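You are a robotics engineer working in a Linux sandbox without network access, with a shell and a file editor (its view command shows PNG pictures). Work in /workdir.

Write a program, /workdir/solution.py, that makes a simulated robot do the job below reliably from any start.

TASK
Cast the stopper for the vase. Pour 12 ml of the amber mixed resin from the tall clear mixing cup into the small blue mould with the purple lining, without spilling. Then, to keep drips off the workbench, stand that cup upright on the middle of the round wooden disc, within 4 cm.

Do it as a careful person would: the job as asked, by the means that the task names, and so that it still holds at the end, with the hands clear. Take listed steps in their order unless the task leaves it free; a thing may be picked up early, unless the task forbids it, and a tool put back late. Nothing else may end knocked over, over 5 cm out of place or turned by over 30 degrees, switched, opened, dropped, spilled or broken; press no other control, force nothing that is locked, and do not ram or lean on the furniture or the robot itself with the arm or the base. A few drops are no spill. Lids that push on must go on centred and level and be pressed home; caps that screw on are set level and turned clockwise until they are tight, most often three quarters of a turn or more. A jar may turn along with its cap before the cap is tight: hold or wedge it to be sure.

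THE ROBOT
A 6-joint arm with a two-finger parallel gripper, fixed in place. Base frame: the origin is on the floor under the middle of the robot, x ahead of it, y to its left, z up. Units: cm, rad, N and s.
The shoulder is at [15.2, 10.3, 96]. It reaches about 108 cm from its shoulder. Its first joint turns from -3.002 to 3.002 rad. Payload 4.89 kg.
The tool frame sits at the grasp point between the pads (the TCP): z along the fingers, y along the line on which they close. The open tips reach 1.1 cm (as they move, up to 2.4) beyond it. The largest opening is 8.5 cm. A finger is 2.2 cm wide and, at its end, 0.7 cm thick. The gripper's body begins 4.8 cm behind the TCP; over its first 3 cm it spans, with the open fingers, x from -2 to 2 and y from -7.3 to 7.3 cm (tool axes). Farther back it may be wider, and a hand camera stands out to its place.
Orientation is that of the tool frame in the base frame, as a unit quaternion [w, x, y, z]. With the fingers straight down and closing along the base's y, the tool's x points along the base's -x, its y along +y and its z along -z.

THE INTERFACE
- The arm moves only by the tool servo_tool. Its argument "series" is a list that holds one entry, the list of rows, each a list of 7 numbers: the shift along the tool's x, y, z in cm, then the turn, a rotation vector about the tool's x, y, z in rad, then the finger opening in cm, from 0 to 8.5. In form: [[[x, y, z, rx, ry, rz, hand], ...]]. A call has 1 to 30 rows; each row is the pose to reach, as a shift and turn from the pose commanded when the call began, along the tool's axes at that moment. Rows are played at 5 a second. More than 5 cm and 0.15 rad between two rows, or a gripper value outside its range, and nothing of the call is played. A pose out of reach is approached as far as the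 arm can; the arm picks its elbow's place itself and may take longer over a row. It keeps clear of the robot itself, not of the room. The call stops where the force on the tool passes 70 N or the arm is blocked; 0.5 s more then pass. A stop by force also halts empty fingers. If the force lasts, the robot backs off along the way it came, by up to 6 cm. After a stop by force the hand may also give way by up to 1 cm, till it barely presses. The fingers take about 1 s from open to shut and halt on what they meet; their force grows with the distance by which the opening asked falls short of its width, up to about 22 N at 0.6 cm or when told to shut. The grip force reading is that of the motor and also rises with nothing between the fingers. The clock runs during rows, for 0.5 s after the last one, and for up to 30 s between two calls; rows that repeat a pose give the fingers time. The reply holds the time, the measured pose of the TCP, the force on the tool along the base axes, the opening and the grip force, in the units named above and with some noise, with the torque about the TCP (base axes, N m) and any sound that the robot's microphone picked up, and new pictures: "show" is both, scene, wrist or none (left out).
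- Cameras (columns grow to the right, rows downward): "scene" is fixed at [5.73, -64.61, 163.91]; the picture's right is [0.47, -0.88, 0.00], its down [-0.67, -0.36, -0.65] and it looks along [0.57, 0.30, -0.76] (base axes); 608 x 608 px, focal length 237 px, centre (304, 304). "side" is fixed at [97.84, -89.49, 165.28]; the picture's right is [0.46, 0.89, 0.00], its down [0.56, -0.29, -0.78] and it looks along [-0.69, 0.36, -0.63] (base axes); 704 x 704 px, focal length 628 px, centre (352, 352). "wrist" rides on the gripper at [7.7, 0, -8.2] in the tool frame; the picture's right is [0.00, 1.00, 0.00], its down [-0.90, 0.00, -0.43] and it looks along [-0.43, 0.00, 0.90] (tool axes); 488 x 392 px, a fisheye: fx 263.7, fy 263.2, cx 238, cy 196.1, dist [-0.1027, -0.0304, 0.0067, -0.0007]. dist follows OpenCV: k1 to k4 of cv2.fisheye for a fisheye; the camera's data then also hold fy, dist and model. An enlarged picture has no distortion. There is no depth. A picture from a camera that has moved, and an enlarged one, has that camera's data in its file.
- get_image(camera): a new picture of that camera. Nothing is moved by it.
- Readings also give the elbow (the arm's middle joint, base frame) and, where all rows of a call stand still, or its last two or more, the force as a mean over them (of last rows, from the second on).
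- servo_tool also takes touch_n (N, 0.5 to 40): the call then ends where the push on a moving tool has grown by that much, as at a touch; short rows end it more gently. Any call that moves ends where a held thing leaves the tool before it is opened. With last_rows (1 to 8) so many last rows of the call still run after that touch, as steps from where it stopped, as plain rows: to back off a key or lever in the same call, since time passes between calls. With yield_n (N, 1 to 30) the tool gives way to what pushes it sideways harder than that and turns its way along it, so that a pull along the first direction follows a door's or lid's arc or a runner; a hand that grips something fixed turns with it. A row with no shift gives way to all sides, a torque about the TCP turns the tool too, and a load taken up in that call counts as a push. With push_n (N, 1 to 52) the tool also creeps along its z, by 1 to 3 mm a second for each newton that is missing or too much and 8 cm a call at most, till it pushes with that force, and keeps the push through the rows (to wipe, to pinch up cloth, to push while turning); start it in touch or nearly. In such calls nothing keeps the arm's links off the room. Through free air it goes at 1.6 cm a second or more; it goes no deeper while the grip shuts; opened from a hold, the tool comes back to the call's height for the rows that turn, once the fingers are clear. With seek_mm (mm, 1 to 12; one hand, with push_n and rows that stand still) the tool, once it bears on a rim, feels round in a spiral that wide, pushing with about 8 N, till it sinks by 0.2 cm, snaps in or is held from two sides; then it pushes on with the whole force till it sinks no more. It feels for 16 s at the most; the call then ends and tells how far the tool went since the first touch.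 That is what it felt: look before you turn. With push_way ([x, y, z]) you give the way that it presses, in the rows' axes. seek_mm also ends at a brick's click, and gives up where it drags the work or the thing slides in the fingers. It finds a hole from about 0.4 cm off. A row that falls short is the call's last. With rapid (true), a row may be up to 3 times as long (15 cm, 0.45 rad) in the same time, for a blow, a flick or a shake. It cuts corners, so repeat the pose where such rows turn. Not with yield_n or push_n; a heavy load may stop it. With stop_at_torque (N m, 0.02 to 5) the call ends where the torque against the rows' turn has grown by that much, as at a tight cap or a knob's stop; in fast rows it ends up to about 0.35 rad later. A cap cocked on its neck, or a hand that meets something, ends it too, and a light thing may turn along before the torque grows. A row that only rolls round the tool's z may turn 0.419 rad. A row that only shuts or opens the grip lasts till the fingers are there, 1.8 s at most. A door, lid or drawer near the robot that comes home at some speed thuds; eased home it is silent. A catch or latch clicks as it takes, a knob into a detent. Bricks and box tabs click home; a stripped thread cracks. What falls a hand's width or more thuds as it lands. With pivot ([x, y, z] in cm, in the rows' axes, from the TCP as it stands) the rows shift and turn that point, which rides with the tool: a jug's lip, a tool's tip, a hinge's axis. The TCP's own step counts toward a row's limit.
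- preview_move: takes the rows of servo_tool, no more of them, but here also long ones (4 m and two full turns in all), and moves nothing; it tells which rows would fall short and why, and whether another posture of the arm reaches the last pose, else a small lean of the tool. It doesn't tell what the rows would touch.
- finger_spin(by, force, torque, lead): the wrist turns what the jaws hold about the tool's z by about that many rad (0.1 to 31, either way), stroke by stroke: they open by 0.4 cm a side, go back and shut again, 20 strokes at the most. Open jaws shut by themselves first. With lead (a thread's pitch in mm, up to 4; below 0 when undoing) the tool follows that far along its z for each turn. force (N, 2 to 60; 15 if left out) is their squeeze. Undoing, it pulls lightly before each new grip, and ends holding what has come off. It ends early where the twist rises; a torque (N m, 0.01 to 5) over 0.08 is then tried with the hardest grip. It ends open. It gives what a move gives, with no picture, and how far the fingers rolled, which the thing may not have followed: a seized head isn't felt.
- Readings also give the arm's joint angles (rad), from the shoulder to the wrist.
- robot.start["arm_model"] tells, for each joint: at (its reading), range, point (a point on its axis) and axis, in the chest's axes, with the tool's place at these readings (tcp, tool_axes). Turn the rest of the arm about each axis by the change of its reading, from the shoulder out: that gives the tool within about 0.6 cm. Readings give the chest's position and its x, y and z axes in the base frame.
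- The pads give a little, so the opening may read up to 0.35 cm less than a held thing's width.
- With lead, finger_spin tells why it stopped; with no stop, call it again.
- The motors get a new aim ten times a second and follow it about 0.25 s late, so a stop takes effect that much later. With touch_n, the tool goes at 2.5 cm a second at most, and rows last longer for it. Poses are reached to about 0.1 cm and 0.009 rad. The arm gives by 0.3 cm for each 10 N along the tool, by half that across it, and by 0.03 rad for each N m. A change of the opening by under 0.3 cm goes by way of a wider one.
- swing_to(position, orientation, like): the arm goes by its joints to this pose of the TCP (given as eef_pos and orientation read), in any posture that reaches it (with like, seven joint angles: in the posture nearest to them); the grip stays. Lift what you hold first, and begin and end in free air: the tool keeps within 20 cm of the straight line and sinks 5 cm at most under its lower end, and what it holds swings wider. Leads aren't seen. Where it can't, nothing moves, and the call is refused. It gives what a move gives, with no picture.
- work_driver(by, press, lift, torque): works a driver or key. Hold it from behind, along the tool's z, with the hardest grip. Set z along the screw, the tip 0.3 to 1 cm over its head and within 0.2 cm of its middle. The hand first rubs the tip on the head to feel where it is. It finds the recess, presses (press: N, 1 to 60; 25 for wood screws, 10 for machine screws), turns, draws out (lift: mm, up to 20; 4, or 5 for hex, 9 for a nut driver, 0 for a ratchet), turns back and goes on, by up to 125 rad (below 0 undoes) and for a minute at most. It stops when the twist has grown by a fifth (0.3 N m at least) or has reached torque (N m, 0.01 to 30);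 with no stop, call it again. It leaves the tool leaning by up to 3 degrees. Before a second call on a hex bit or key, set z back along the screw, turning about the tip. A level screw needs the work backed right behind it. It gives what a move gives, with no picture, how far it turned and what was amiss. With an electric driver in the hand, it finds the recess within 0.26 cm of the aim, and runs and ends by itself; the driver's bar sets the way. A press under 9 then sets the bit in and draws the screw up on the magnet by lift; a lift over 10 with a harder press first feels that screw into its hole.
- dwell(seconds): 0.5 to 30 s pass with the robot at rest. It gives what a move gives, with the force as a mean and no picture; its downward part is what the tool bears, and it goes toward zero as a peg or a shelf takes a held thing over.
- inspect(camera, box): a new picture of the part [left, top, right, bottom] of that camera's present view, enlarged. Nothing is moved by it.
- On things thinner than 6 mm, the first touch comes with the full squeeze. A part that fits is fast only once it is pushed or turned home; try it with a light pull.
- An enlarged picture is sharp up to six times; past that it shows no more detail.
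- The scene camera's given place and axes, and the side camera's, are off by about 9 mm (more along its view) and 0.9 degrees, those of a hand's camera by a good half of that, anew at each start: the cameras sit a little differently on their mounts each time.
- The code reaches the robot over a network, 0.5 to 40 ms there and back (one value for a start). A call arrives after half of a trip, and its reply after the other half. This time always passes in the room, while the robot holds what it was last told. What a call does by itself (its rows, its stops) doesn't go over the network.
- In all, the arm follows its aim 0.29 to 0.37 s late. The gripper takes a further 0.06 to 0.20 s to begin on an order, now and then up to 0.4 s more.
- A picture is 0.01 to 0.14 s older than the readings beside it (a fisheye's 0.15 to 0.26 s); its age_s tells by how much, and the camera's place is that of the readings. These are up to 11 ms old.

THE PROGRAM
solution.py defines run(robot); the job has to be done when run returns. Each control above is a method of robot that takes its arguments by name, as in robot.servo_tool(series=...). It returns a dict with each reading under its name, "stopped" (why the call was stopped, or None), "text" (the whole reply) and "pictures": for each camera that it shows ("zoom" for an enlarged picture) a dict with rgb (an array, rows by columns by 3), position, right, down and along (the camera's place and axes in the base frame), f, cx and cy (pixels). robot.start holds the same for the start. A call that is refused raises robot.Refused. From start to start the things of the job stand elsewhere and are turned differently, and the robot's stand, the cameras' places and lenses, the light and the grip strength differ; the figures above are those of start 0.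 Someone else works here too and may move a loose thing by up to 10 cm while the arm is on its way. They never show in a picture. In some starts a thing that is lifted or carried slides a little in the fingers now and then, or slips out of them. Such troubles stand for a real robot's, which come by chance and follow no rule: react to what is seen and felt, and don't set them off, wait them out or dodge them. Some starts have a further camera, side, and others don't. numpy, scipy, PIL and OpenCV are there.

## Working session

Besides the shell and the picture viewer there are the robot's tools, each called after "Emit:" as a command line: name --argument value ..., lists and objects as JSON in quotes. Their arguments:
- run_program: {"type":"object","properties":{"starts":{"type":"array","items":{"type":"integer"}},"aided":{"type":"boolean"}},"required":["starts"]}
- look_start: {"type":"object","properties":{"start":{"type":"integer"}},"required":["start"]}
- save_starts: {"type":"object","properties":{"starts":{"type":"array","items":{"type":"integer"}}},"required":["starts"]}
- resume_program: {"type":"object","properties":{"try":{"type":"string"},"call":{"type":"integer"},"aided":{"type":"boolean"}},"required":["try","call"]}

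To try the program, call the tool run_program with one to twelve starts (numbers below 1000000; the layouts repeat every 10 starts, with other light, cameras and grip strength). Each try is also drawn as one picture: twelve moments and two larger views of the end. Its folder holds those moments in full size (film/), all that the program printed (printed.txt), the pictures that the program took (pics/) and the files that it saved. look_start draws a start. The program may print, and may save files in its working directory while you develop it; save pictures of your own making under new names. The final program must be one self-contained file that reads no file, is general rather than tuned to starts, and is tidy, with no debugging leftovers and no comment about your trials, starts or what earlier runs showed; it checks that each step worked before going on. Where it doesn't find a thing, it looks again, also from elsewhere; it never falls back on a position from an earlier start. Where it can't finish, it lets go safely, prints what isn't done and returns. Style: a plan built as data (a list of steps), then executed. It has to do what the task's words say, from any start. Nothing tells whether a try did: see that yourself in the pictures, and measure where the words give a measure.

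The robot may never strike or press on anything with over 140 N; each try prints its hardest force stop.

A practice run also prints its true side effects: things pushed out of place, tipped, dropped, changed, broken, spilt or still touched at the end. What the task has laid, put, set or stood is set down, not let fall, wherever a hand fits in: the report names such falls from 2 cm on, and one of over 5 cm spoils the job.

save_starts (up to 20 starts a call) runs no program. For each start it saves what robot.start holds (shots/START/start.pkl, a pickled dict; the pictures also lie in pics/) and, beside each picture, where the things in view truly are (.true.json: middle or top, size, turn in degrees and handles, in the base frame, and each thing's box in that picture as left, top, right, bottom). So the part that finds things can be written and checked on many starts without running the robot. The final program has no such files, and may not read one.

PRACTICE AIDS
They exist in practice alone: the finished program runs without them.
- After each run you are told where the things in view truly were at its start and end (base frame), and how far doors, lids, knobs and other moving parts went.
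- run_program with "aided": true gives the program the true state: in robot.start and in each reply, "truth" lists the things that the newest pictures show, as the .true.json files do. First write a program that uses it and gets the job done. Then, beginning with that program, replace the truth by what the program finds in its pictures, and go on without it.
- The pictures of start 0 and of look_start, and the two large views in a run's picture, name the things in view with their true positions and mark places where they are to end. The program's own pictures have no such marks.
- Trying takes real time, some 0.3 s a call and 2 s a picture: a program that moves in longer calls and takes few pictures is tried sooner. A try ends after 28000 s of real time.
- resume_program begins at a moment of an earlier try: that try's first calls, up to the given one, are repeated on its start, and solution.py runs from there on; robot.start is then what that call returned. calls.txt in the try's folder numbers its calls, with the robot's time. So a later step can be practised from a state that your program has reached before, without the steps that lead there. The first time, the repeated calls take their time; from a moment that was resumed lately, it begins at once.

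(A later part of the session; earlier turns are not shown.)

```bash
cd /workdir; ls runs runs/002_start0 runs/002_start0/pics; head -c 5000 runs/002_start0/printed.txt | cut -c1-700; cat runs/002_start0/calls.txt; python3 -c "
from PIL import Image
import glob
fs=sorted(glob.glob('runs/002_start0/pics/*zoom*.png'))
im=Image.new('RGB',(1800,1200))
for i,f in enumerate(fs): im.paste(Image.open(f).resize((600,600)),(600*(i%3),600*(i//3)))
im.save('pics/a.png')"
```

```text
runs:
002_start0

runs/002_start0:
calls.txt
film
film.png
pics
printed.txt
solution.py

runs/002_start0/pics:
000_scene.json
000_scene.png
000_side.json
000_side.png
000_wrist.json
000_wrist.png
001_zoom.json
001_zoom.png
002_zoom.json
002_zoom.png
003_zoom.json
003_zoom.png
004_zoom.json
004_zoom.png
006_wrist.json
006_wrist.png
007_zoom.json
007_zoom.png
009_wrist.json
009_wrist.png
010_zoom.json
010_zoom.png
/workdir/runs/002_start0 ['.link', 'solution.py', 'printed.txt', 'pics'] True
[{'name': 'mixing cup', 'centre': [24.9, -56.7, 94.7], 'size': [7.4, 7.3, 9.5], 'yaw': 121.0, 'tilt': 0, 'foot_top_z': [90.0, 99.5]}, {'name': 'silicone mould', 'centre': [50.3, -39.8, 93.1], 'size': [4.8, 4.8, 3.8], 'yaw': 0.0, 'tilt': 0, 'foot_top_z': [91.2, 95.0]}, {'name': 'round table top', 'centre': [31.2, -82.6, 90.9], 'size': [22.0, 22.0, 1.8], 'yaw': 44.0, 'tilt': 0, 'foot_top_z': [90.0, 91.8]}, {'name': 'paper towel', 'centre': [44.6, -30.6, 89.6], 'corners': [[35.8, -19.3, 82.8], [28.3, -38.5, 90.0], [53.6, -46.2, 90.0], [60.9, -22.3, 89.9]], 'top_z': 90.2, 'own_corners': [[28.3, -38.5, 90.0], [53.6, -46.2, 90.0], [60.9, -22.3, 89.9], [35.8, -19.3, 82.8]], 'lies_open': 0.95}, {'na
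side [326.57237225 379.76792292] 47.079183455725264 {'position': array([ 97.84, -89.49, 165.28]), 'right': array([0.4586, 0.8886, 0.    ]), 'down': array([ 0.5585, -0.2882, -0.7778]), 'along': array([-0.6912,  0.3567, -0.6285]), 'f': 4700.8, 'cx': 546.7, 'cy': 149.8, 'age_s': 0.043, 'rgb': (704, 704, 3)}
side [498.23137417 451.89545   ] 50.36960943602179 {'position': array([ 97.84, -89.49, 165.28]), 'right': array([0.4586, 0.8886, 0.    ]), 'down': array([ 0.5585, -0.2882, -0.7778]), 'along': array([-0.6912,  0.3567, -0.6285]), 'f': 4375.0, 'cx': -662.2, 'cy': -341.5, 'age_s': 0.063, 'rgb': (704, 704, 3)}
scene [311.13553144 408.39215074] 26.231095135552987 {'position': array([  5.73, -64.61, 163.91]), 'right': array([ 0.4684, -0.8835,  0.    ]), 'down': array([-0.673 , -0.3568, -0.648 ]), 'along': array([ 0.5725,  0.3035, -0.7617]), 'f': 2717.3, 'cx': 229.4, 'cy': -889.1, 'age_s': 0.086, 'rgb': (608, 608, 3)}
scene [301.15921173 323.16577409] 21.716477472317887 {'position': array([  5.73, -64.61, 163.91]), 'right': array([ 0.4684, -0.8835,  0.    ]), 'down': array([-0.673 , -0.3568, -0.648 ]), 'along': array([ 0.5725,  0.3035, -0.7617]), 'f': 3349.2, 'cx': 353.5, 'cy': 42.4, 'age_s': 0.04, 'rgb': (608, 608, 3)}
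11.47 times; it has an f, cx and cy of its own
['stopped', 'text', '11.47 times; it has an f, cx and cy of its own', 'truth', 'pictures']
clock: 1.4
eef_pos: [52.31, -39.86, 106.01]
orientation: [-0.001, 0.0, 1.0, 0.002]
contact_force: [0.2, 0.5, -0.5]
moment: [0.02, 0.0, 0.0]
width: 8.52
finger_force: 0.1
joint angles: [-0.932, 0.264, 0.0, 1.48, 1.74, 1.569, -0.932]
elbow: [13.22, -8.47, 137.18]
chest position: [0.0, -0.02, 96.0]
chest axes: [[1.0, -0.0002, 0.0], [0.0002, 1.0, 0.0], [0.0, 0.0, 1.0]]
taken
wrist [238.6278093 148.3433399] 84.66118372716087 {'position': array([ 44.62, -39.95, 114.15]), 'right': array([5.0e-04, 1.0e+00, 4.5e-03]), 'down': array([ 0.9023, -0.0023,  0.4311]), 'along': array([ 0.4311,  0.0038, -0.9022]), 'f': 625.8, 'cx': 243.8, 'cy': 388.8, 'age_s': 0.201, 'rgb': (488, 488, 3)}
clock: 3.0
eef_pos: [26.84, -56.71, 105.97]
orientation: [0.001, 0.0, 1.0, 0.0]
contact_force: [-0.8, -0.2, -0.1]
moment: [-0.02, -0.02, 0.03]
width: 8.52
finger_force: 0.1
joint angles: [-1.443, 0.246, 0.0, 1.506, 1.752, 1.569, -1.442]
elbow: [7.66, -10.22, 136.96]
chest position: [-0.01, -0.01, 96.0]
chest axes: [[1.0, -0.0002, 0.0], [0.0002, 1.0, 0.0], [0.0, 0.0, 1.0]]
taken
wrist [238.30251411 154.33682112] 91.15766744794358 {'position': array([ 19.13, -56.75, 114.11]), 'right': array([3.0e-04, 1.0e+00, 1.5e-03]), 'down': array([ 9.014e-01, -9.000e-04,  4.331e-01]), 'along': array([ 0.4331,  0.0012, -0.9014]), 'f': 578.3, 'cx': 243.8, 'cy': 364.8, 'age_s': 0.205, 'rgb': (488, 488, 3)}
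clock: 4.5
eef_pos: [26.9, -56.67, 105.97]
orientation: [0.0, 0.0, 1.0, 0.0]
contact_force: [1.0, -0.2, 0.4]
mean force: [-0.13, -0.17, -0.21]
moment: [0.01, 0.01, -0.02]
width: 8.52
finger_force: 0.0
joint angles: [-1.442, 0.246, 0.0, 1.506, 1.752, 1.571, -1.442]
elbow: [7.66, -10.22, 136.96]
chest position: [0.0, -0.01, 96.0]
chest axes: [[1.0, 0.0, 0.0], [0.0, 1.0, 0.0], [0.0, 0.0, 1.0]]
clock: 10.0
eef_pos: [26.9, -56.67, 105.97]
orientation: [0.0, 0.0, 1.0, 0.0]
contact_force: [-0.9, -0.3, 0.1]
mean force: [-0.11, 0.01, 0.07]
moment: [-0.02,
1 0.1 s inspect
2 0.1 s inspect
3 0.1 s inspect
4 0.1 s inspect
5 1.4 s swing_to
6 1.4 s get_image
7 1.4 s inspect
8 3.0 s swing_to
9 3.0 s get_image
10 3.0 s inspect
11 4.5 s dwell
12 10.0 s dwell
13 40.5 s dwell
14 71.0 s dwell
15 71.0 s preview_move
```

View /workdir/pics/a.png

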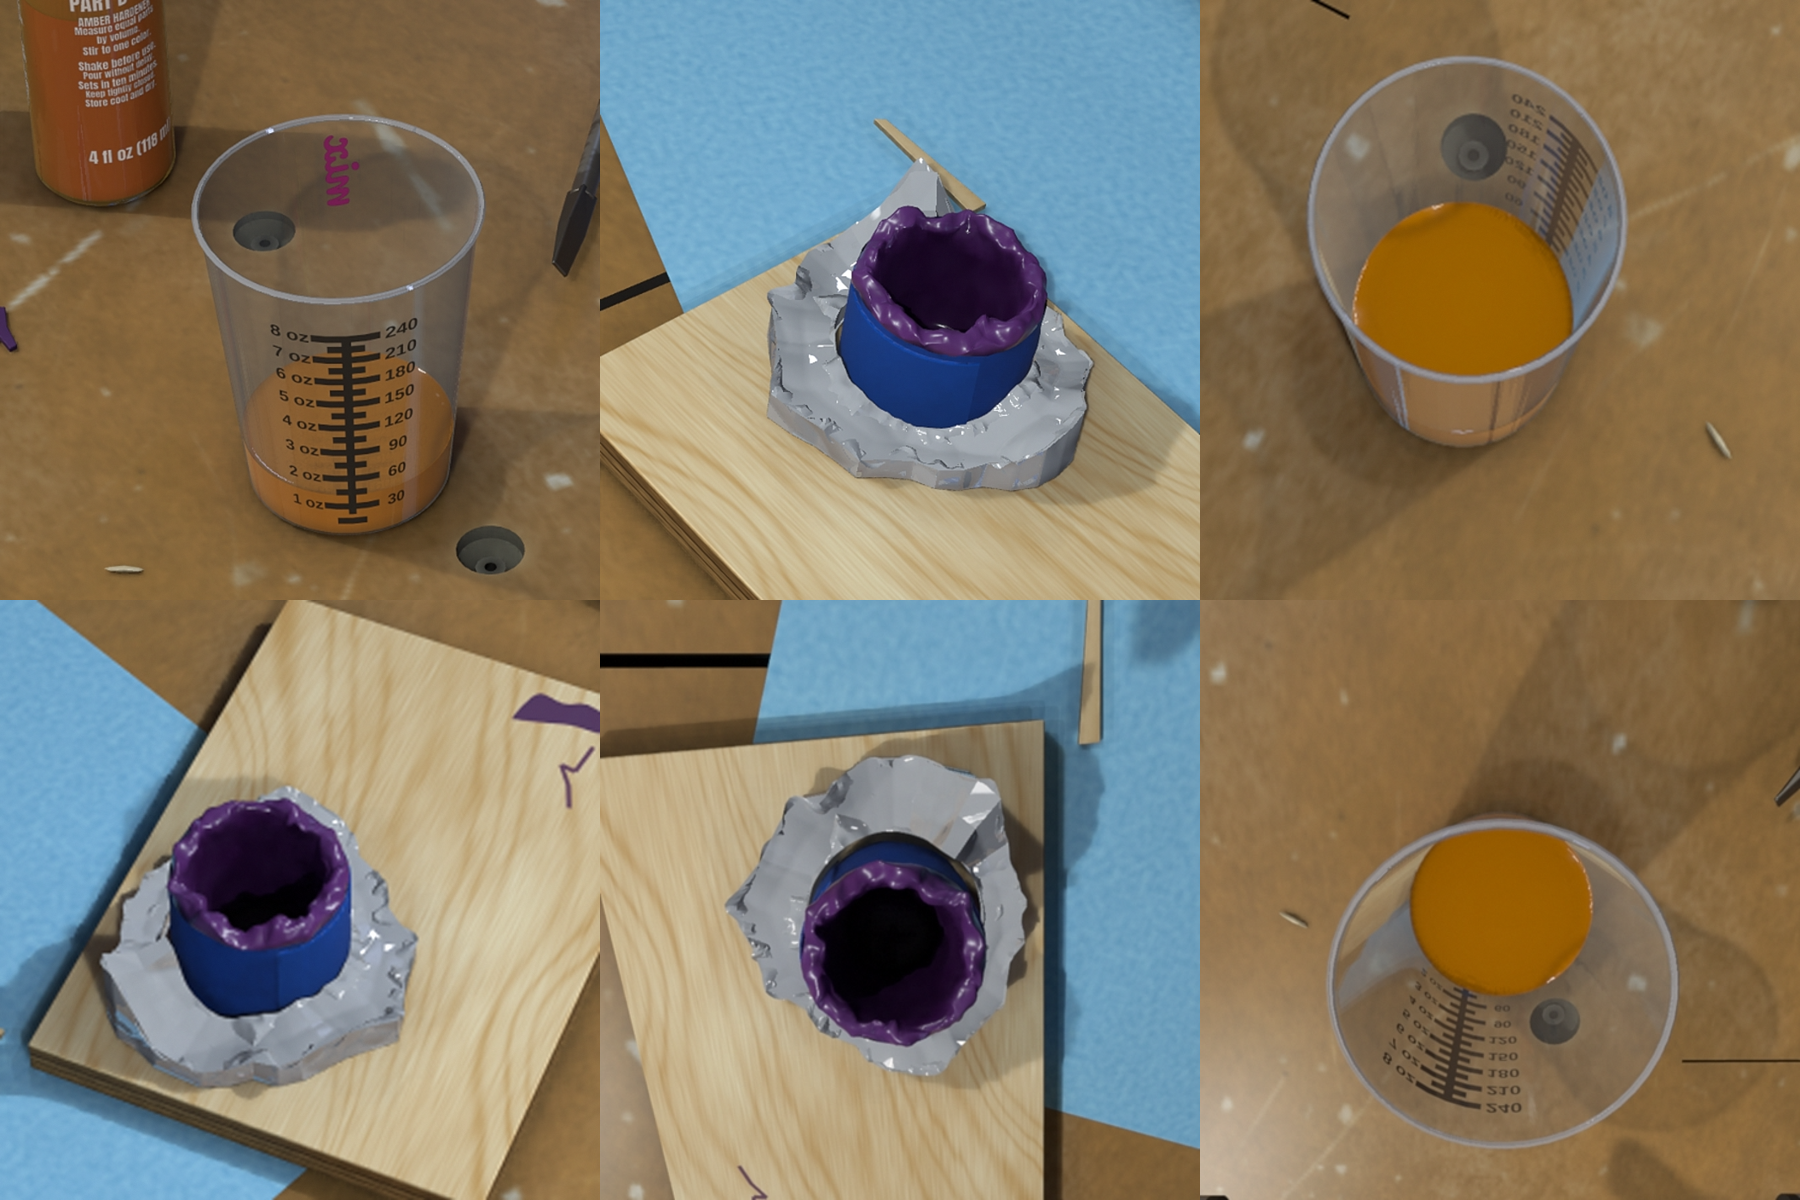

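```bash
mkdir -p /workdir/dev; cd /workdir; cat > dev/lib0.py <<'EOF'
import numpy as np, os, json, pickle
from scipy.spatial.transform import Rotation as Rot
UP=np.array([0,0,1.])
def quat2R(q): return Rot.from_quat([q[1],q[2],q[3],q[0]]).as_matrix()
def R2quat(R):
    q=Rot.from_matrix(R).as_quat(); return [float(v) for v in (q[3],q[0],q[1],q[2])]
def project(p,X):
    d=np.asarray(X,float)-p['position']; x,y,z=d@p['right'],d@p['down'],d@p['along']
    if p.get('model')=='fisheye':
        r=np.hypot(x,y); th=np.arctan2(r,z); k=p['dist']
        td=th*(1+k[0]*th**2+k[1]*th**4+k[2]*th**6+k[3]*th**8)
        return np.stack([p['cx']+p['f']*td*x/r,p['cy']+p['fy']*td*y/r],-1)
    return np.stack([p['cx']+p['f']*x/z,p['cy']+p['f']*y/z],-1)
def zoom(robot,name,p,X,rad):
    u=project(p,X); r=p['f']*rad/np.linalg.norm(np.array(X)-p['position'])
    return robot.inspect(camera=name,box=[int(u[0]-r),int(u[1]-r),int(u[0]+r),int(u[1]+r)])
def toolR(head,pitch):
    h=np.array([np.cos(head),np.sin(head),0]); z=h*np.cos(pitch)-UP*np.sin(pitch); x=h*np.sin(pitch)+UP*np.cos(pitch)
    return np.column_stack([x,np.cross(z,x),z])
class Arm:
    def __init__(s,robot):
        s.r=robot; s.last=robot.start; s.sync(); s.hand=8.5
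    def sync(s):
        s.p=np.array(s.last['eef_pos'],float); s.R=quat2R(s.last['orientation'])
    def path(s,poses,hold=2,**kw):
        poses=list(poses)+[poses[-1]]*hold
        for i in range(0,len(poses),30):
            ch=poses[i:i+30]
            rows=[[*map(float,s.R.T@(p-s.p)),*map(float,Rot.from_matrix(s.R.T@R).as_rotvec()),s.hand] for p,R in ch]
            s.last=s.r.servo_tool(series=[rows],**kw)
            if s.last['stopped']:
                print('STOP',s.last['stopped']); s.sync(); return s.last
            s.p,s.R=ch[-1]
        return s.last
    def move(s,p,R=None,v=3,w=0.1,piv=np.zeros(3),**kw):
        R=s.R if R is None else R; p=np.array(p,float)
        p0=s.p+s.R@piv
        rv=Rot.from_matrix(R@s.R.T).as_rotvec()
        n=max(1,int(np.ceil(1.5*max(np.linalg.norm(p-p0)/v,np.linalg.norm(rv)/w))))
        out=[]
        for k in range(1,n+1):
            t=k/n; t=t*t*(3-2*t); Rk=Rot.from_rotvec(rv*t).as_matrix()@s.R
            out.append((p0+(p-p0)*t-Rk@piv,Rk))
        return s.path(out,**kw)
    def swing(s,p,R,like=None):
        kw={} if like is None else {'like':like}
        s.last=s.r.swing_to(position=[float(v) for v in p],orientation=R2quat(R),**kw); s.p=np.array(p,float); s.R=R
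        return s.last
def th(o,name,near=None):
    c=[t for t in o.get('truth',[]) if t['name']==name]
    return c[0] if c else None
def brief(o): return {k:o.get(k) for k in ('clock','eef_pos','width','finger_force','mean force','moment','joint angles','stopped','sound')}
EOF
cat > dev/sheet.py <<'EOF'
import sys,glob
from PIL import Image, ImageDraw
def sheet(fs,out,cols=4,sz=480):
    rows=(len(fs)+cols-1)//cols
    im=Image.new('RGB',(cols*sz,rows*sz))
    for i,f in enumerate(fs):
        a=Image.open(f).convert('RGB'); k=sz/max(a.size); a=a.resize((int(a.size[0]*k),int(a.size[1]*k)),Image.LANCZOS)
        ImageDraw.Draw(a).text((3,3),'/'.join(f.split('/')[-3::2]),fill=(255,255,0)); im.paste(a,(sz*(i%cols),sz*(i//cols)))
    im.save(out)
if __name__=='__main__': sheet(sys.argv[3:],'/workdir/pics/a.png',int(sys.argv[1]),int(sys.argv[2]))
EOF
cat > solution.py <<'EOF'
import sys; sys.path.insert(0,'/workdir/dev')
from lib0 import *
def run(robot):
    s=robot.start; A=Arm(robot)
    cup=np.array(th(s,'mixing cup')['centre']); mould=np.array(th(s,'silicone mould')['centre'])
    al=np.radians(45); d=2.3
    head=np.arctan2(cup[1],cup[0]-6)+np.radians(50)
    R=toolR(head,al); g=np.array([cup[0],cup[1],99.5-d])
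    print(brief(A.swing(g-R[:,2]*12,R)))
    robot.get_image(camera='wrist')
    print(brief(A.move(g,v=1.5,show='wrist')))
    side=s['pictures']['side']
    zoom(robot,'side',side,g,12)
    A.hand=0
    o=A.path([(A.p,A.R)],hold=3,show='wrist'); print(brief(o),th(o,'mixing cup'))
    zoom(robot,'side',side,g,12)
    o=A.move(g+UP*8,v=1.5,show='wrist'); print(brief(o),th(o,'mixing cup'))
    o=robot.dwell(seconds=10); print(brief(o))
    h=np.array([np.cos(head),np.sin(head),0])
    lip=R.T@(h*3.7+UP*d)
    head=np.arctan2(mould[1],mould[0]-6)+np.radians(50)
    h=np.array([np.cos(head),np.sin(head),0])
    M=np.array([mould[0],mould[1],95.])
    o=A.move(M+UP*12-h*4,toolR(head,al),v=2,piv=lip,show='wrist'); print(brief(o),th(o,'mixing cup'))
    for t,z in ((30,10),(55,6),(65,3)):
        o=A.move(M+UP*z-h*0.6,toolR(head,al+np.radians(t)),v=2,w=0.06,piv=lip,show='wrist'); print(t,brief(o),th(o,'mixing cup'))
        zoom(robot,'side',side,M+UP*4,12)
EOF
```

```text
(no output)
```

Emit:
run_program --starts '[0]' --aided true

```text
start 0: the program ran to its end; ended at 37 s after 15 calls; force stops 0; side effects: mixing cup tipped; mixing cup is still touched; picture: runs/003_start0/film.png
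truly, at the start (base frame, cm): mixing cup middle [24.9, -56.7, 94.7], turned 121.0 degrees; silicone mould middle [50.3, -39.8, 93.1], turned 0.0 degrees; round table top middle [31.2, -82.6, 90.9], turned 44.0 degrees; paper towel middle [44.6, -30.6, 89.6], its own corners [[28.3, -38.5, 90.0], [53.6, -46.2, 90.0], [60.9, -22.3, 89.9], [35.8, -19.3, 82.8]], 95% lying open; wood splint middle [43.4, -34.3, 90.2], turned 4.0 degrees; crumpled cling film middle [49.8, -39.8, 91.8]; plywood offcut middle [54.1, -41.5, 90.6], turned 4.0 degrees; resin box lid middle [77.9, -42.4, 104.2], turned to 36.5 degrees (shut 0.0, open 170.0); taped dowel middle [68.2, -36.2, 90.3], turned -97.0 degrees; masking tape middle [21.7, -37.0, 91.7], turned 10.0 degrees
truly, at the end (base frame, cm): mixing cup middle [44.6, -40.6, 98.9], turned 125.0 degrees; silicone mould middle [50.3, -39.8, 93.1], turned 0.0 degrees; round table top middle [31.2, -82.6, 90.9], turned 44.0 degrees; crumpled cling film middle [49.8, -39.8, 91.8]; wood splint middle [43.4, -34.3, 90.2], turned 4.0 degrees; plywood offcut middle [54.1, -41.5, 90.6], turned 4.0 degrees; paper towel middle [44.6, -30.6, 89.6], its own corners [[28.3, -38.5, 90.0], [53.6, -46.2, 90.0], [60.9, -22.3, 89.9], [35.8, -19.3, 82.8]], 95% lying open; measuring cup middle [46.4, -57.5, 91.6], turned 20.0 degrees; measuring cup middle [53.2, -56.9, 91.6], turned 150.0 degrees; taped dowel middle [68.2, -36.2, 90.3], turned -97.0 degrees; masking tape middle [21.7, -37.0, 91.7], turned 10.0 degrees; resin box lid middle [77.9, -42.4, 104.2], turned to 36.5 degrees (shut 0.0, open 170.0); resin box middle [77.9, -42.3, 96.3], turned -30.0 degrees; putty plug middle [54.4, -77.1, 100.7], turned 0.0 degrees; vase middle [54.4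, -77.1, 96.0], turned 0.0 degrees; bottle cap middle [9.5, -57.4, 101.5], turned 40.0 degrees
truly, parts that move: resin box lid turns from 0 (shut) to 170 (open) degrees: 36.5 at the start, 36.5 to 36.5 on the way, 36.5 at the end
20.6, 'mean force': [-0.09, 0.28, 1.36], 'moment': [-0.01, -0.06, -0.01], 'joint angles': [-1.78, 0.202, 0.0, 2.058, 2.429, 0.799, 1.803], 'stopped': None, 'sound': None} {'name': 'mixing cup', 'centre': [24.9, -56.7, 94.7], 'size': [7.4, 7.3, 9.5], 'yaw': 121.0, 'tilt': 0, 'foot_top_z': [90.0, 99.5]}
{'clock': 12.2, 'eef_pos': [24.83, -56.7, 105.19], 'width': 6.84, 'finger_force': 19.7, 'mean force': [-0.07, 0.1, -0.47], 'moment': [0.01, -0.03, -0.02], 'joint angles': [-1.78, 0.089, 0.0, 1.948, 2.203, 0.801, 1.803], 'stopped': None, 'sound': None} {'name': 'mixing cup', 'centre': [24.9, -56.7, 102.7], 'size': [7.4, 7.3, 9.5], 'yaw': 122.0, 'tilt': 0, 'foot_top_z': [98.0, 107.5]}
{'clock': 22.8, 'eef_pos': [24.83, -56.7, 105.2], 'width': 6.84, 'finger_force': 20.6, 'mean force': [-0.06, -0.04, -0.42], 'moment': [0.01, 0.0, -0.02], 'joint angles': [-1.78, 0.089, 0.0, 1.948, 2.203, 0.801, 1.803], 'stopped': None, 'sound': None}
{'clock': 27.6, 'eef_pos': [42.65, -40.95, 104.73], 'width': 6.51, 'finger_force': 18.4, 'mean force': [0.01, -0.06, -0.55], 'moment': [0.02, 0.01, -0.01], 'joint angles': [-1.429, 0.003, 0.0, 2.007, 2.014, 0.785, 1.574], 'stopped': None, 'sound': None} {'name': 'mixing cup', 'centre': [43.3, -40.9, 102.8], 'size': [7.4, 7.3, 9.5], 'yaw': 157.0, 'tilt': 7, 'foot_top_z': [97.4, 108.1]}
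30 {'clock': 31.4, 'eef_pos': [45.37, -40.48, 104.85], 'width': 6.51, 'finger_force': 18.7, 'mean force': [-0.18, -0.1, -0.55], 'moment': [-0.03, -0.02, 0.0], 'joint angles': [-1.148, 0.086, 0.0, 1.765, 1.925, 1.323, 1.861], 'stopped': None, 'sound': None} {'name': 'mixing cup', 'centre': [45.0, -40.5, 102.8], 'size': [7.4, 7.3, 9.5], 'yaw': 151.0, 'tilt': 38, 'foot_top_z': [96.0, 109.6]}
55 {'clock': 34.7, 'eef_pos': [45.77, -40.45, 102.71], 'width': 6.51, 'finger_force': 17.9, 'mean force': [-0.16, -0.08, -0.46], 'moment': [0.0, 0.0, 0.01], 'joint angles': [-0.965, 0.236, 0.0, 1.593, 1.749, 1.728, 2.042], 'stopped': None, 'sound': None} {'name': 'mixing cup', 'centre': [44.6, -40.6, 101.0], 'size': [7.4, 7.3, 9.5], 'yaw': 136.0, 'tilt': 62, 'foot_top_z': [94.4, 107.7]}
65 {'clock': 36.8, 'eef_pos': [46.12, -40.43, 100.32], 'width': 6.51, 'finger_force': 18.6, 'mean force': [0.08, 0.15, -0.33], 'moment': [0.02, -0.01, 0.02], 'joint angles': [-0.899, 0.321, 0.0, 1.546, 1.688, 1.871, 2.129], 'stopped': None, 'sound': None} {'name': 'mixing cup', 'centre': [44.6, -40.6, 98.9], 'size': [7.4, 7.3, 9.5], 'yaw': 125.0, 'tilt': 72, 'foot_top_z': [92.6, 105.1]}
```

```bash
cd /workdir; head -3 runs/003_start0/printed.txt | cut -c1-300; python3 dev/sheet.py 4 480 $(ls runs/003_start0/pics/*.png | grep -v 000_ | head -12)
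```

```text
{'clock': 3.4, 'eef_pos': [16.97, -53.62, 105.72], 'width': 8.52, 'finger_force': 0.1, 'mean force': None, 'moment': [-0.01, 0.0, -0.01], 'joint angles': [-1.96, -0.009, 0.0, 1.986, 1.969, 0.787, 1.553], 'stopped': None, 'sound': None}
{'clock': 6.9, 'eef_pos': [24.93, -56.73, 97.14], 'width': 8.52, 'finger_force': 0.1, 'mean force': [-0.24, -0.16, -0.07], 'moment': [-0.02, -0.02, 0.03], 'joint angles': [-1.778, 0.206, 0.0, 2.056, 2.428, 0.801, 1.805], 'stopped': None, 'sound': None}
{'clock': 8.9, 'eef_pos': [24.88, -56.71, 97.22], 'width': 6.84, 'finger_force': 20.6, 'mean force': [-0.09, 0.28, 1.36], 'moment': [-0.01, -0.06, -0.01], 'joint angles': [-1.78, 0.202, 0.0, 2.058, 2.429, 0.799, 1.803], 'stopped': None, 'sound': None} {'name': 'mixing cup', 'centre': [24.9, -56.7, 9
```

View /workdir/pics/a.png

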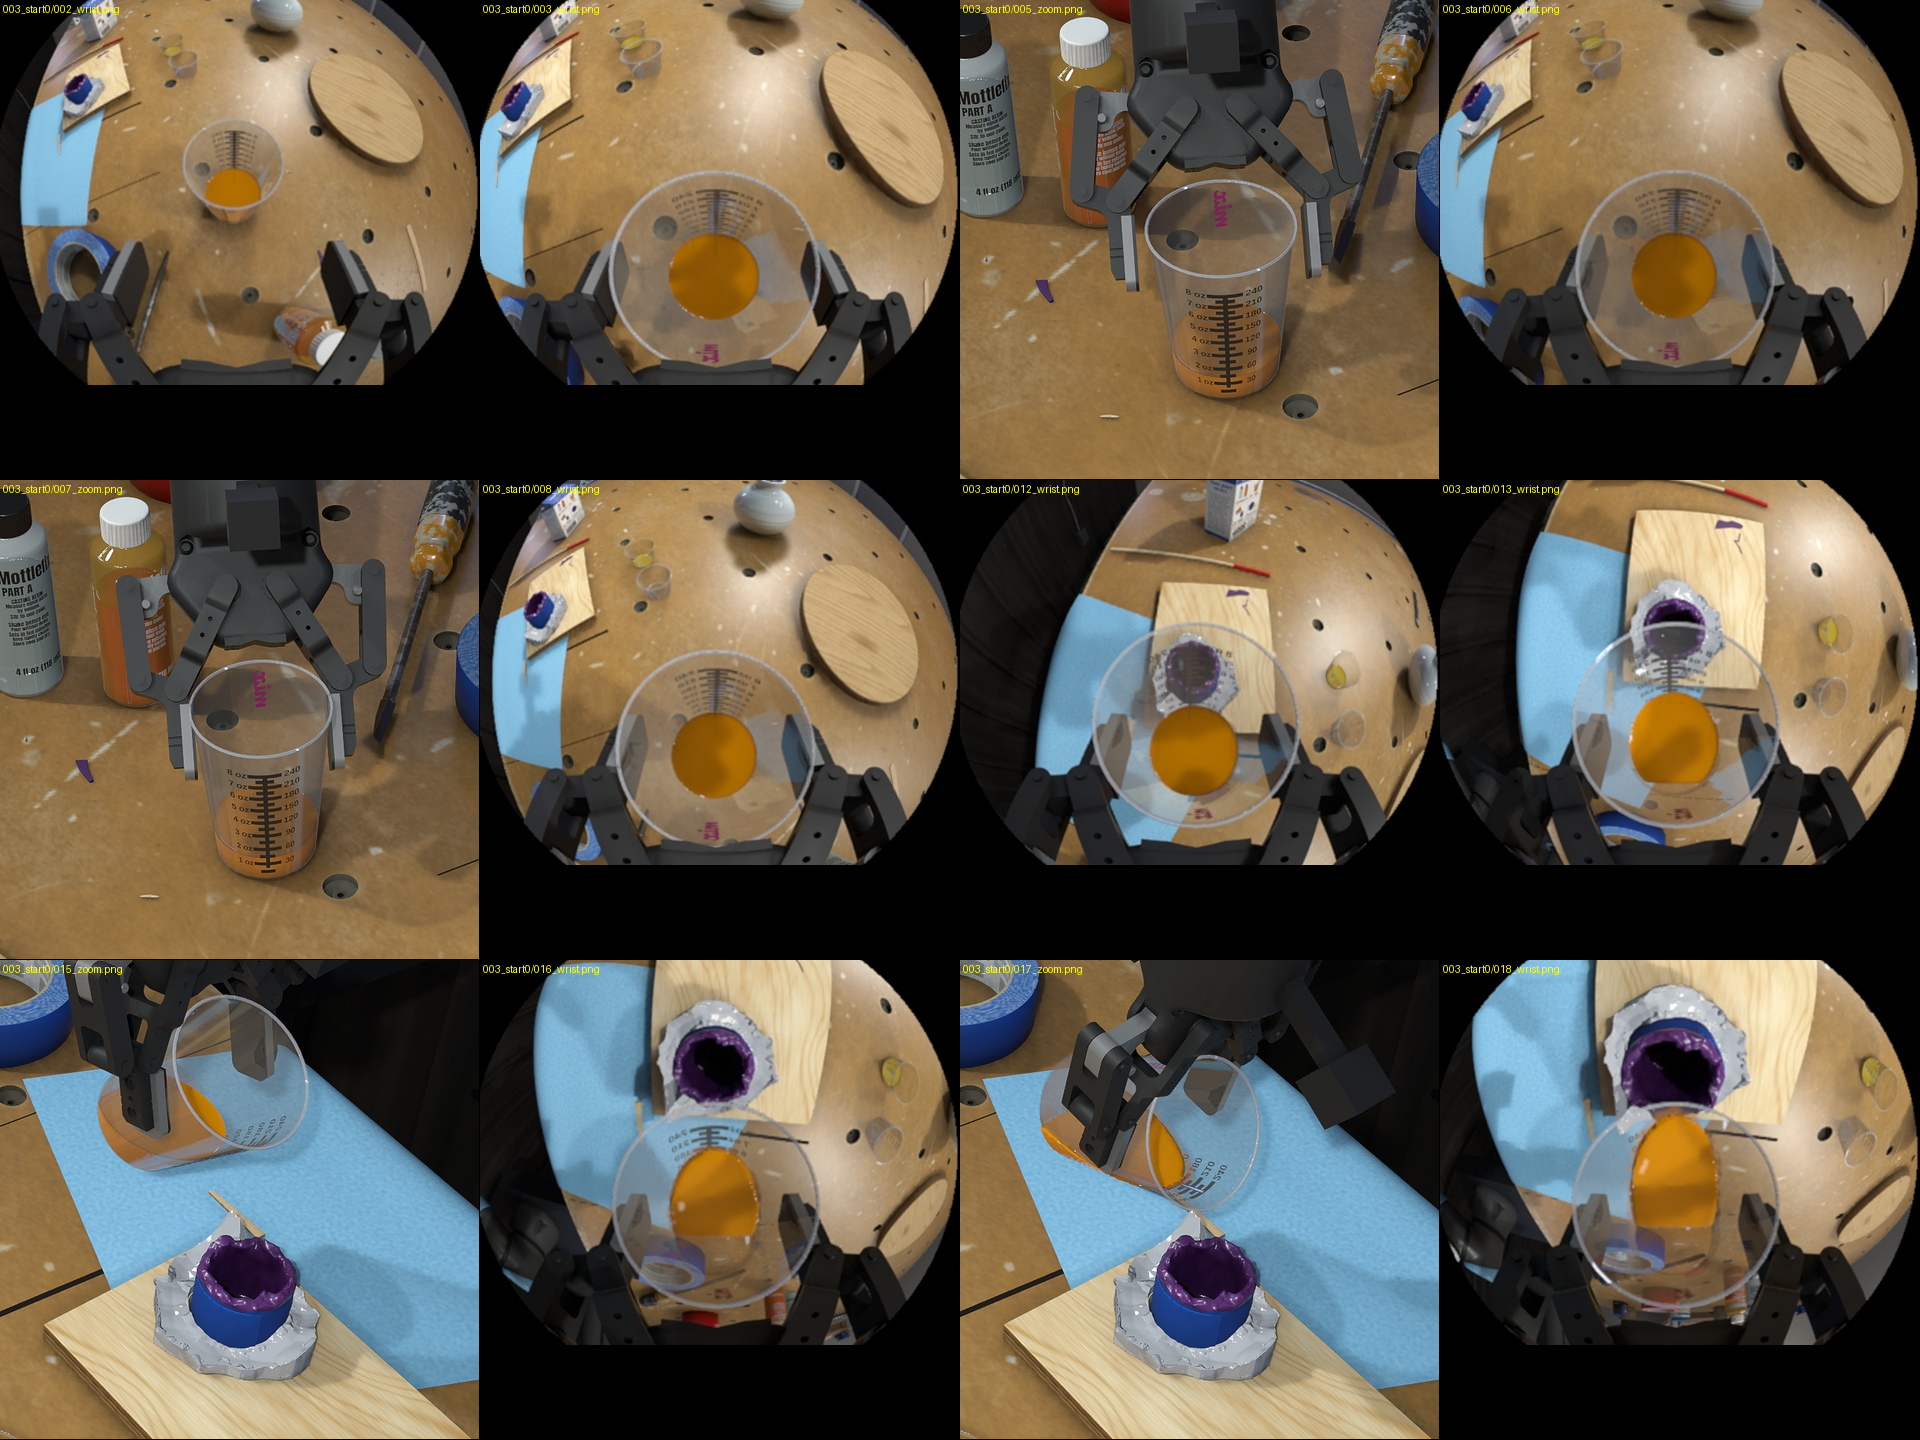

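```bash
cd /workdir; tail -4 runs/003_start0/calls.txt; cat > solution.py <<'EOF'
import sys; sys.path.insert(0,'/workdir/dev')
from lib0 import *
def run(robot):
    A=Arm.__new__(Arm); A.r=robot; A.last=robot.dwell(seconds=0.5); A.sync(); A.hand=0
    side=robot.get_image(camera='side')['pictures']['side']
    L=np.array([50.2,-39.8,96.85]); lip=A.R.T@(L-A.p); R0=A.R.copy()
    for t in (1,2,3,4,5):
        o=A.move(L,R0@Rot.from_rotvec([0,-np.radians(t),0]).as_matrix(),v=2,w=0.02,piv=lip,show='wrist'); print(t,o['clock'],th(o,'mixing cup'),th(o,'silicone mould'))
        zoom(robot,'side',side,L,6)
        for dw in (2,6):
            o=robot.dwell(seconds=dw); robot.get_image(camera='wrist')
        print(o['text'])
    robot.inspect(camera='wrist',box=[138,10,338,210])
    o=A.move(L,R0@Rot.from_rotvec([0,np.radians(5),0]).as_matrix(),v=2,w=0.05,piv=lip,show='wrist')
    o=A.move(L+UP*10,R0@Rot.from_rotvec([0,np.radians(72),0]).as_matrix(),v=2,w=0.05,piv=lip,show='wrist')
    zoom(robot,'side',side,L,6)
    print(o['truth'])
EOF
```

```text
12 34.7 s servo_tool
13 34.7 s inspect
14 36.8 s servo_tool
15 36.8 s inspect
```

Emit:
resume_program --try "003_start0" --call 15 --aided true

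```text
start 0: the program ran to its end; ended at 101 s after 37 calls; force stops 0; side effects: mixing cup is still touched; picture: runs/004_start0/film.png
truly, at the start (base frame, cm): mixing cup middle [24.9, -56.7, 94.7], turned 121.0 degrees; silicone mould middle [50.3, -39.8, 93.1], turned 0.0 degrees; round table top middle [31.2, -82.6, 90.9], turned 44.0 degrees; paper towel middle [44.6, -30.6, 89.6], its own corners [[28.3, -38.5, 90.0], [53.6, -46.2, 90.0], [60.9, -22.3, 89.9], [35.8, -19.3, 82.8]], 95% lying open; wood splint middle [43.4, -34.3, 90.2], turned 4.0 degrees; crumpled cling film middle [49.8, -39.8, 91.8]; plywood offcut middle [54.1, -41.5, 90.6], turned 4.0 degrees; resin box lid middle [77.9, -42.4, 104.2], turned to 36.5 degrees (shut 0.0, open 170.0); taped dowel middle [68.2, -36.2, 90.3], turned -97.0 degrees; masking tape middle [21.7, -37.0, 91.7], turned 10.0 degrees
truly, at the end (base frame, cm): mixing cup middle [46.8, -40.4, 102.6], turned 158.0 degrees; silicone mould middle [50.3, -39.7, 93.1], turned 0.0 degrees; round table top middle [31.2, -82.6, 90.9], turned 44.0 degrees; crumpled cling film middle [49.8, -39.8, 91.8]; wood splint middle [43.4, -34.3, 90.2], turned 4.0 degrees; plywood offcut middle [54.1, -41.5, 90.6], turned 4.0 degrees; paper towel middle [44.6, -30.6, 89.6], its own corners [[28.3, -38.5, 90.0], [53.6, -46.2, 90.0], [60.9, -22.3, 89.9], [35.8, -19.3, 82.8]], 95% lying open; measuring cup middle [46.4, -57.5, 91.6], turned 20.0 degrees; measuring cup middle [53.2, -56.9, 91.6], turned 150.0 degrees; taped dowel middle [68.2, -36.2, 90.3], turned -97.0 degrees; masking tape middle [21.7, -37.0, 91.7], turned 10.0 degrees; resin box lid middle [77.9, -42.4, 104.2], turned to 36.5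 degrees (shut 0.0, open 170.0); resin box middle [77.9, -42.3, 96.3], turned -30.0 degrees; putty plug middle [54.4, -77.1, 100.7], turned 0.0 degrees; vase middle [54.4, -77.1, 96.0], turned 0.0 degrees; bottle cap middle [9.5, -57.4, 101.5], turned 40.0 degrees
truly, parts that move: resin box lid turns from 0 (shut) to 170 (open) degrees: 36.5 at the start, 36.5 to 36.5 on the way, 36.5 at the end
0.01, 96.0]
chest axes: [[1.0, 0.0, 0.0], [0.0, 1.0, 0.0], [0.0, 0.0, 1.0]]
[{'name': 'mixing cup', 'centre': [46.8, -40.4, 102.6], 'size': [7.4, 7.3, 9.5], 'yaw': 158.0, 'tilt': 3, 'foot_top_z': [97.6, 107.6]}, {'name': 'silicone mould', 'centre': [50.3, -39.7, 93.1], 'size': [4.8, 4.8, 3.8], 'yaw': 0.0, 'tilt': 0, 'foot_top_z': [91.2, 95.0]}, {'name': 'round table top', 'centre': [31.2, -82.6, 90.9], 'size': [22.0, 22.0, 1.8], 'yaw': 44.0, 'tilt': 0, 'foot_top_z': [90.0, 91.8]}, {'name': 'crumpled cling film', 'centre': [49.8, -39.8, 91.8], 'corners': [[50.6, -36.0, 91.7], [45.8, -40.4, 91.7], [49.6, -44.3, 91.7], [54.5, -39.4, 91.2]], 'top_z': 93.9}, {'name': 'wood splint', 'centre': [43.4, -34.3, 90.2], 'size': [4.2, 0.6, 0.2], 'yaw': 4.0, 'tilt': 0, 'foot_top_z': [90.1, 90.3]}, {'name': 'plywood offcut', 'centre': [54.1, -41.5, 90.6], 'size': [17.5, 13.0, 1.2], 'yaw': 4.0, 'tilt': 0, 'foot_top_z': [90.0, 91.2]}, {'name': 'paper towel', 'centre': [44.6, -30.6, 89.6], 'corners': [[35.8, -19.3, 82.8], [28.3, -38.5, 90.0], [53.6, -46.2, 90.0], [60.9, -22.3, 89.9]], 'top_z': 90.2, 'own_corners': [[28.3, -38.5, 90.0], [53.6, -46.2, 90.0], [60.9, -22.3, 89.9], [35.8, -19.3, 82.8]], 'lies_open': 0.95}, {'name': 'measuring cup', 'centre': [46.4, -57.5, 91.6], 'size': [4.2, 4.2, 3.2], 'yaw': 20.0, 'tilt': 0, 'foot_top_z': [90.0, 93.2]}, {'name': 'measuring cup', 'centre': [53.2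, -56.9, 91.6], 'size': [4.2, 4.2, 3.2], 'yaw': 150.0, 'tilt': 0, 'foot_top_z': [90.0, 93.2]}, {'name': 'taped dowel', 'centre': [68.2, -36.2, 90.3], 'size': [24.0, 0.7, 0.7], 'yaw': -97.0, 'tilt': 0, 'foot_top_z': [90.0, 90.7]}, {'name': 'masking tape', 'centre': [21.7, -37.0, 91.7], 'size': [11.2, 11.2, 3.4], 'yaw': 10.0, 'tilt': 0, 'foot_top_z': [90.0, 93.4]}, {'name': 'resin box lid', 'centre': [77.9, -42.4, 104.2], 'handles': [[78.5, -41.4, 105.3]], 'moves': 'turns', 'axis': [0.87, -0.5, 0.0], 'pivot': [76.8, -44.3, 102.7], 'now': 36.5, 'shut_open': [0.0, 170.0]}, {'name': 'resin box', 'centre': [77.9, -42.3, 96.3], 'size': [8.8, 4.6, 12.7], 'yaw': -30.0, 'tilt': 0, 'foot_top_z': [90.0, 102.7]}, {'name': 'putty plug', 'centre': [54.4, -77.1, 100.7], 'size': [3.5, 3.4, 2.6], 'yaw': 0.0, 'tilt': 0, 'foot_top_z': [99.4, 102.0]}, {'name': 'vase', 'centre': [54.4, -77.1, 96.0], 'size': [10.0, 9.8, 11.9], 'yaw': 0.0, 'tilt': 0, 'foot_top_z': [90.0, 101.9]}, {'name': 'bottle cap', 'centre': [9.5, -57.4, 101.5], 'size': [2.7, 2.7, 1.6], 'yaw': 40.0, 'tilt': 0, 'foot_top_z': [100.7, 102.3]}]
```

```bash
cd /workdir; grep -E "^[1-5] " runs/004_start0/printed.txt | cut -c1-330; ls runs/004_start0/pics | grep png | tr '\n' ' '; python3 dev/sheet.py 6 330 $(ls runs/004_start0/pics/*.png | grep -v -E "000_|side" | head -24)
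```

```text
1 39.3 {'name': 'mixing cup', 'centre': [44.6, -40.6, 99.0], 'size': [7.4, 7.3, 9.5], 'yaw': 123.0, 'tilt': 74, 'foot_top_z': [92.8, 105.2]} {'name': 'silicone mould', 'centre': [50.3, -39.8, 93.1], 'size': [4.8, 4.8, 3.8], 'yaw': 0.0, 'tilt': 0, 'foot_top_z': [91.2, 95.0]}
2 49.8 {'name': 'mixing cup', 'centre': [44.7, -40.7, 99.1], 'size': [7.4, 7.3, 9.5], 'yaw': 122.0, 'tilt': 74, 'foot_top_z': [93.0, 105.3]} {'name': 'silicone mould', 'centre': [50.3, -39.8, 93.1], 'size': [4.8, 4.8, 3.8], 'yaw': 0.0, 'tilt': 0, 'foot_top_z': [91.2, 95.0]}
3 60.3 {'name': 'mixing cup', 'centre': [44.8, -40.6, 99.2], 'size': [7.4, 7.3, 9.5], 'yaw': 121.0, 'tilt': 75, 'foot_top_z': [93.1, 105.3]} {'name': 'silicone mould', 'centre': [50.3, -39.7, 93.1], 'size': [4.8, 4.8, 3.8], 'yaw': 0.0, 'tilt': 0, 'foot_top_z': [91.2, 95.0]}
4 70.8 {'name': 'mixing cup', 'centre': [44.7, -40.6, 99.3], 'size': [7.4, 7.3, 9.5], 'yaw': 120.0, 'tilt': 76, 'foot_top_z': [93.3, 105.4]} {'name': 'silicone mould', 'centre': [50.3, -39.7, 93.1], 'size': [4.8, 4.8, 3.8], 'yaw': 0.0, 'tilt': 0, 'foot_top_z': [91.2, 95.0]}
5 81.3 {'name': 'mixing cup', 'centre': [44.8, -40.5, 99.5], 'size': [7.4, 7.3, 9.5], 'yaw': 118.0, 'tilt': 77, 'foot_top_z': [93.5, 105.4]} {'name': 'silicone mould', 'centre': [50.3, -39.7, 93.1], 'size': [4.8, 4.8, 3.8], 'yaw': 0.0, 'tilt': 0, 'foot_top_z': [91.2, 95.0]}
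021_zoom.png 023_side.png 024_wrist.png 025_zoom.png 028_wrist.png 031_wrist.png 032_wrist.png 033_zoom.png 035_wrist.png 038_wrist.png 039_wrist.png 040_zoom.png 042_wrist.png 045_wrist.png 046_wrist.png 047_zoom.png 049_wrist.png 052_wrist.png 053_wrist.png 054_zoom.png 056_wrist.png 059_wrist.png 060_zoom.png 061_wrist.png 062_wrist.png 064_wrist.png 065_zoom.png 
```

View /workdir/pics/a.png

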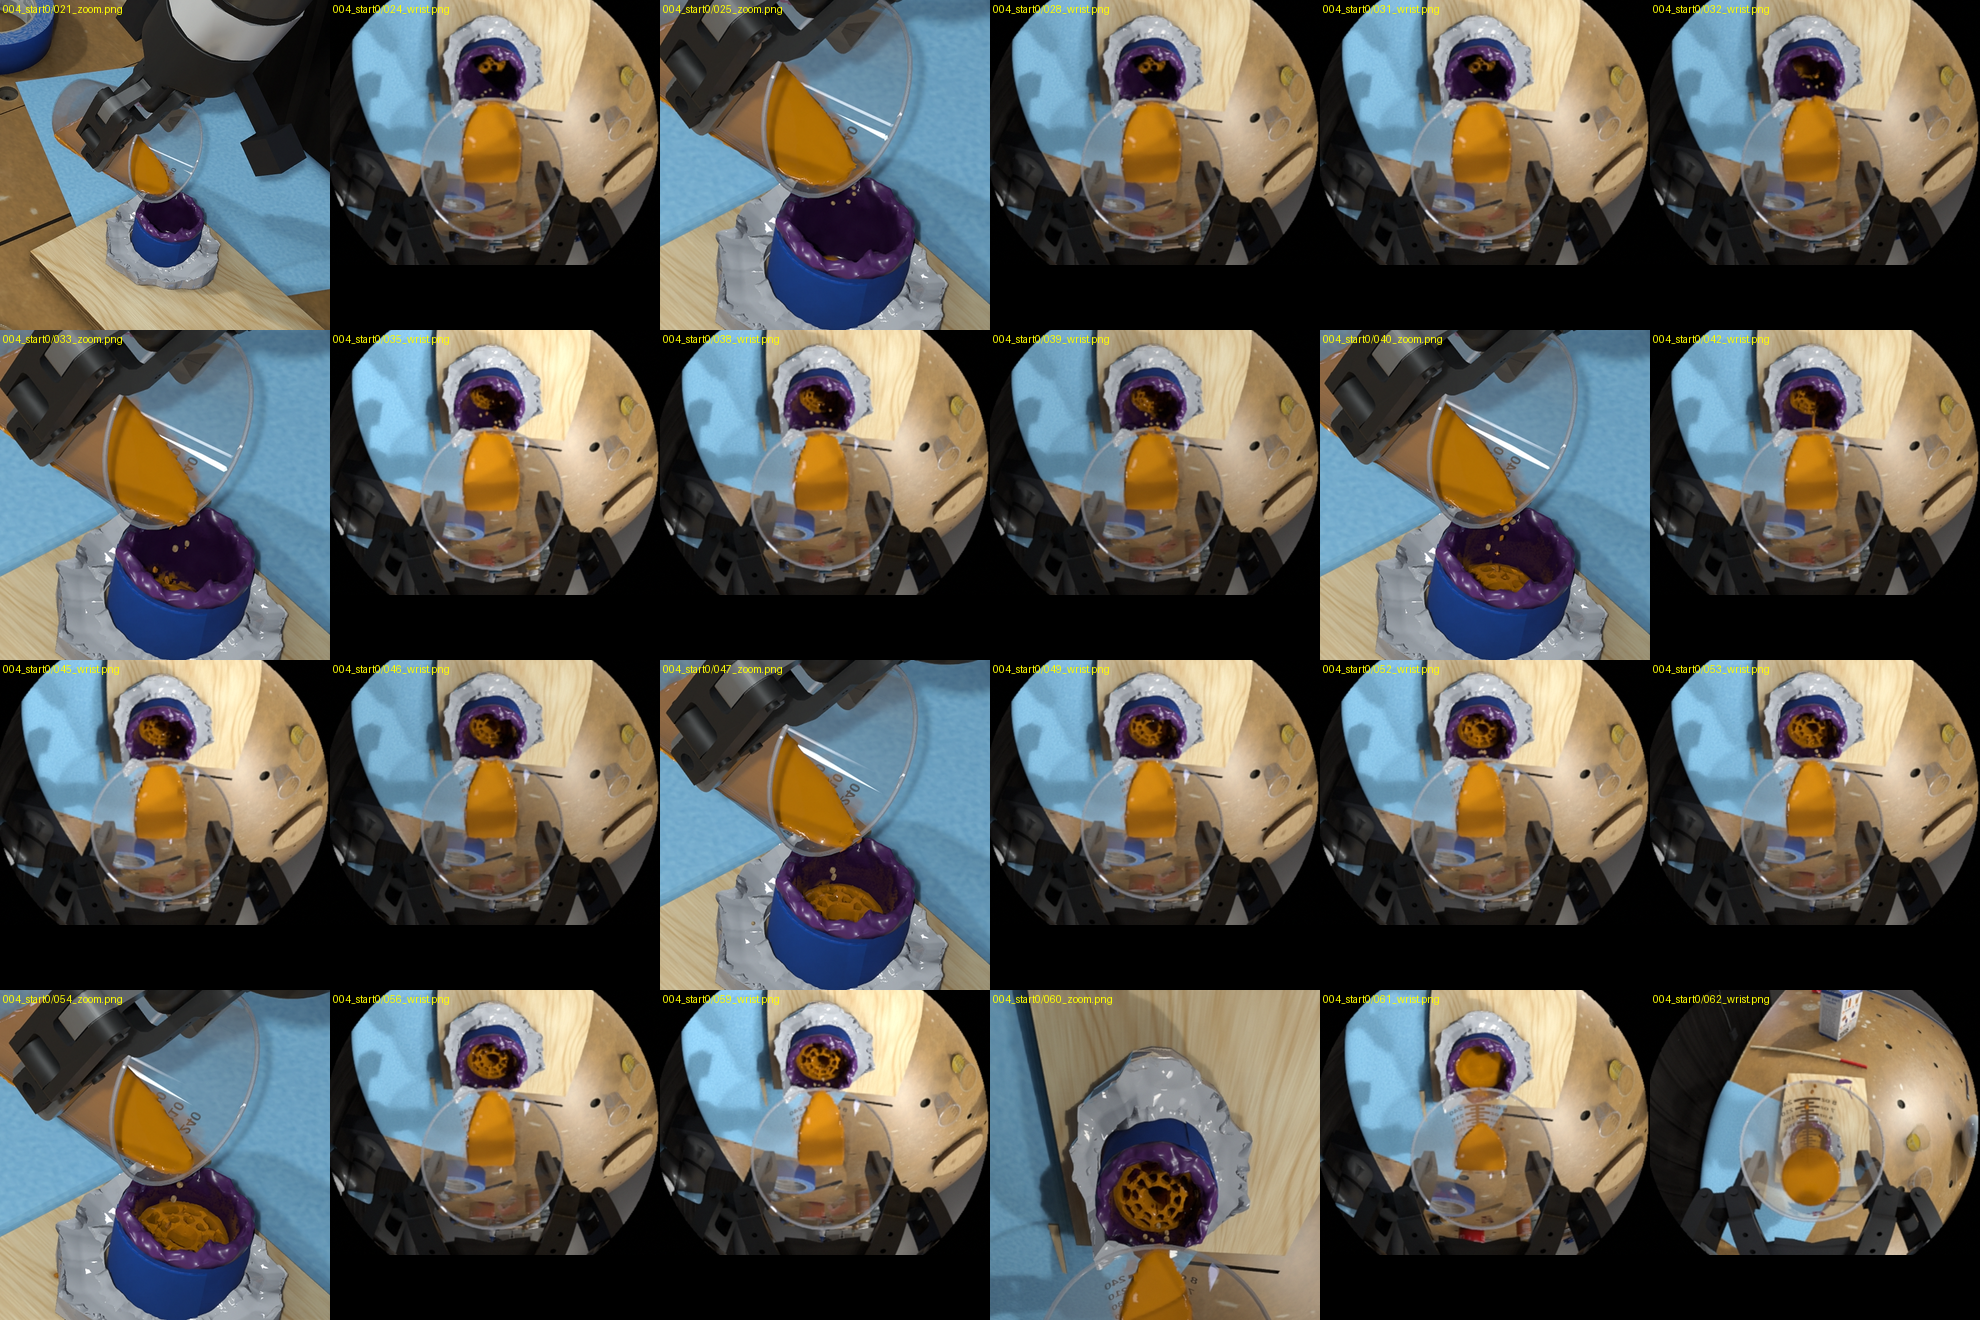

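```bash
cd /workdir; P=runs/004_start0/pics; python3 dev/sheet.py 3 660 $P/040_zoom.png $P/054_zoom.png $P/065_zoom.png $P/060_zoom.png $P/061_wrist.png $P/062_wrist.png; cat $P/060_zoom.json
```

```text
{"position": [56.67, -38.92, 104.9], "right": [0.14, -0.9901, -0.0048], "down": [-0.63, -0.0929, 0.771], "along": [-0.7638, -0.1048, -0.6369], "f": 419.6, "cx": 243.8, "cy": 459.5, "age_s": 0.223}
```

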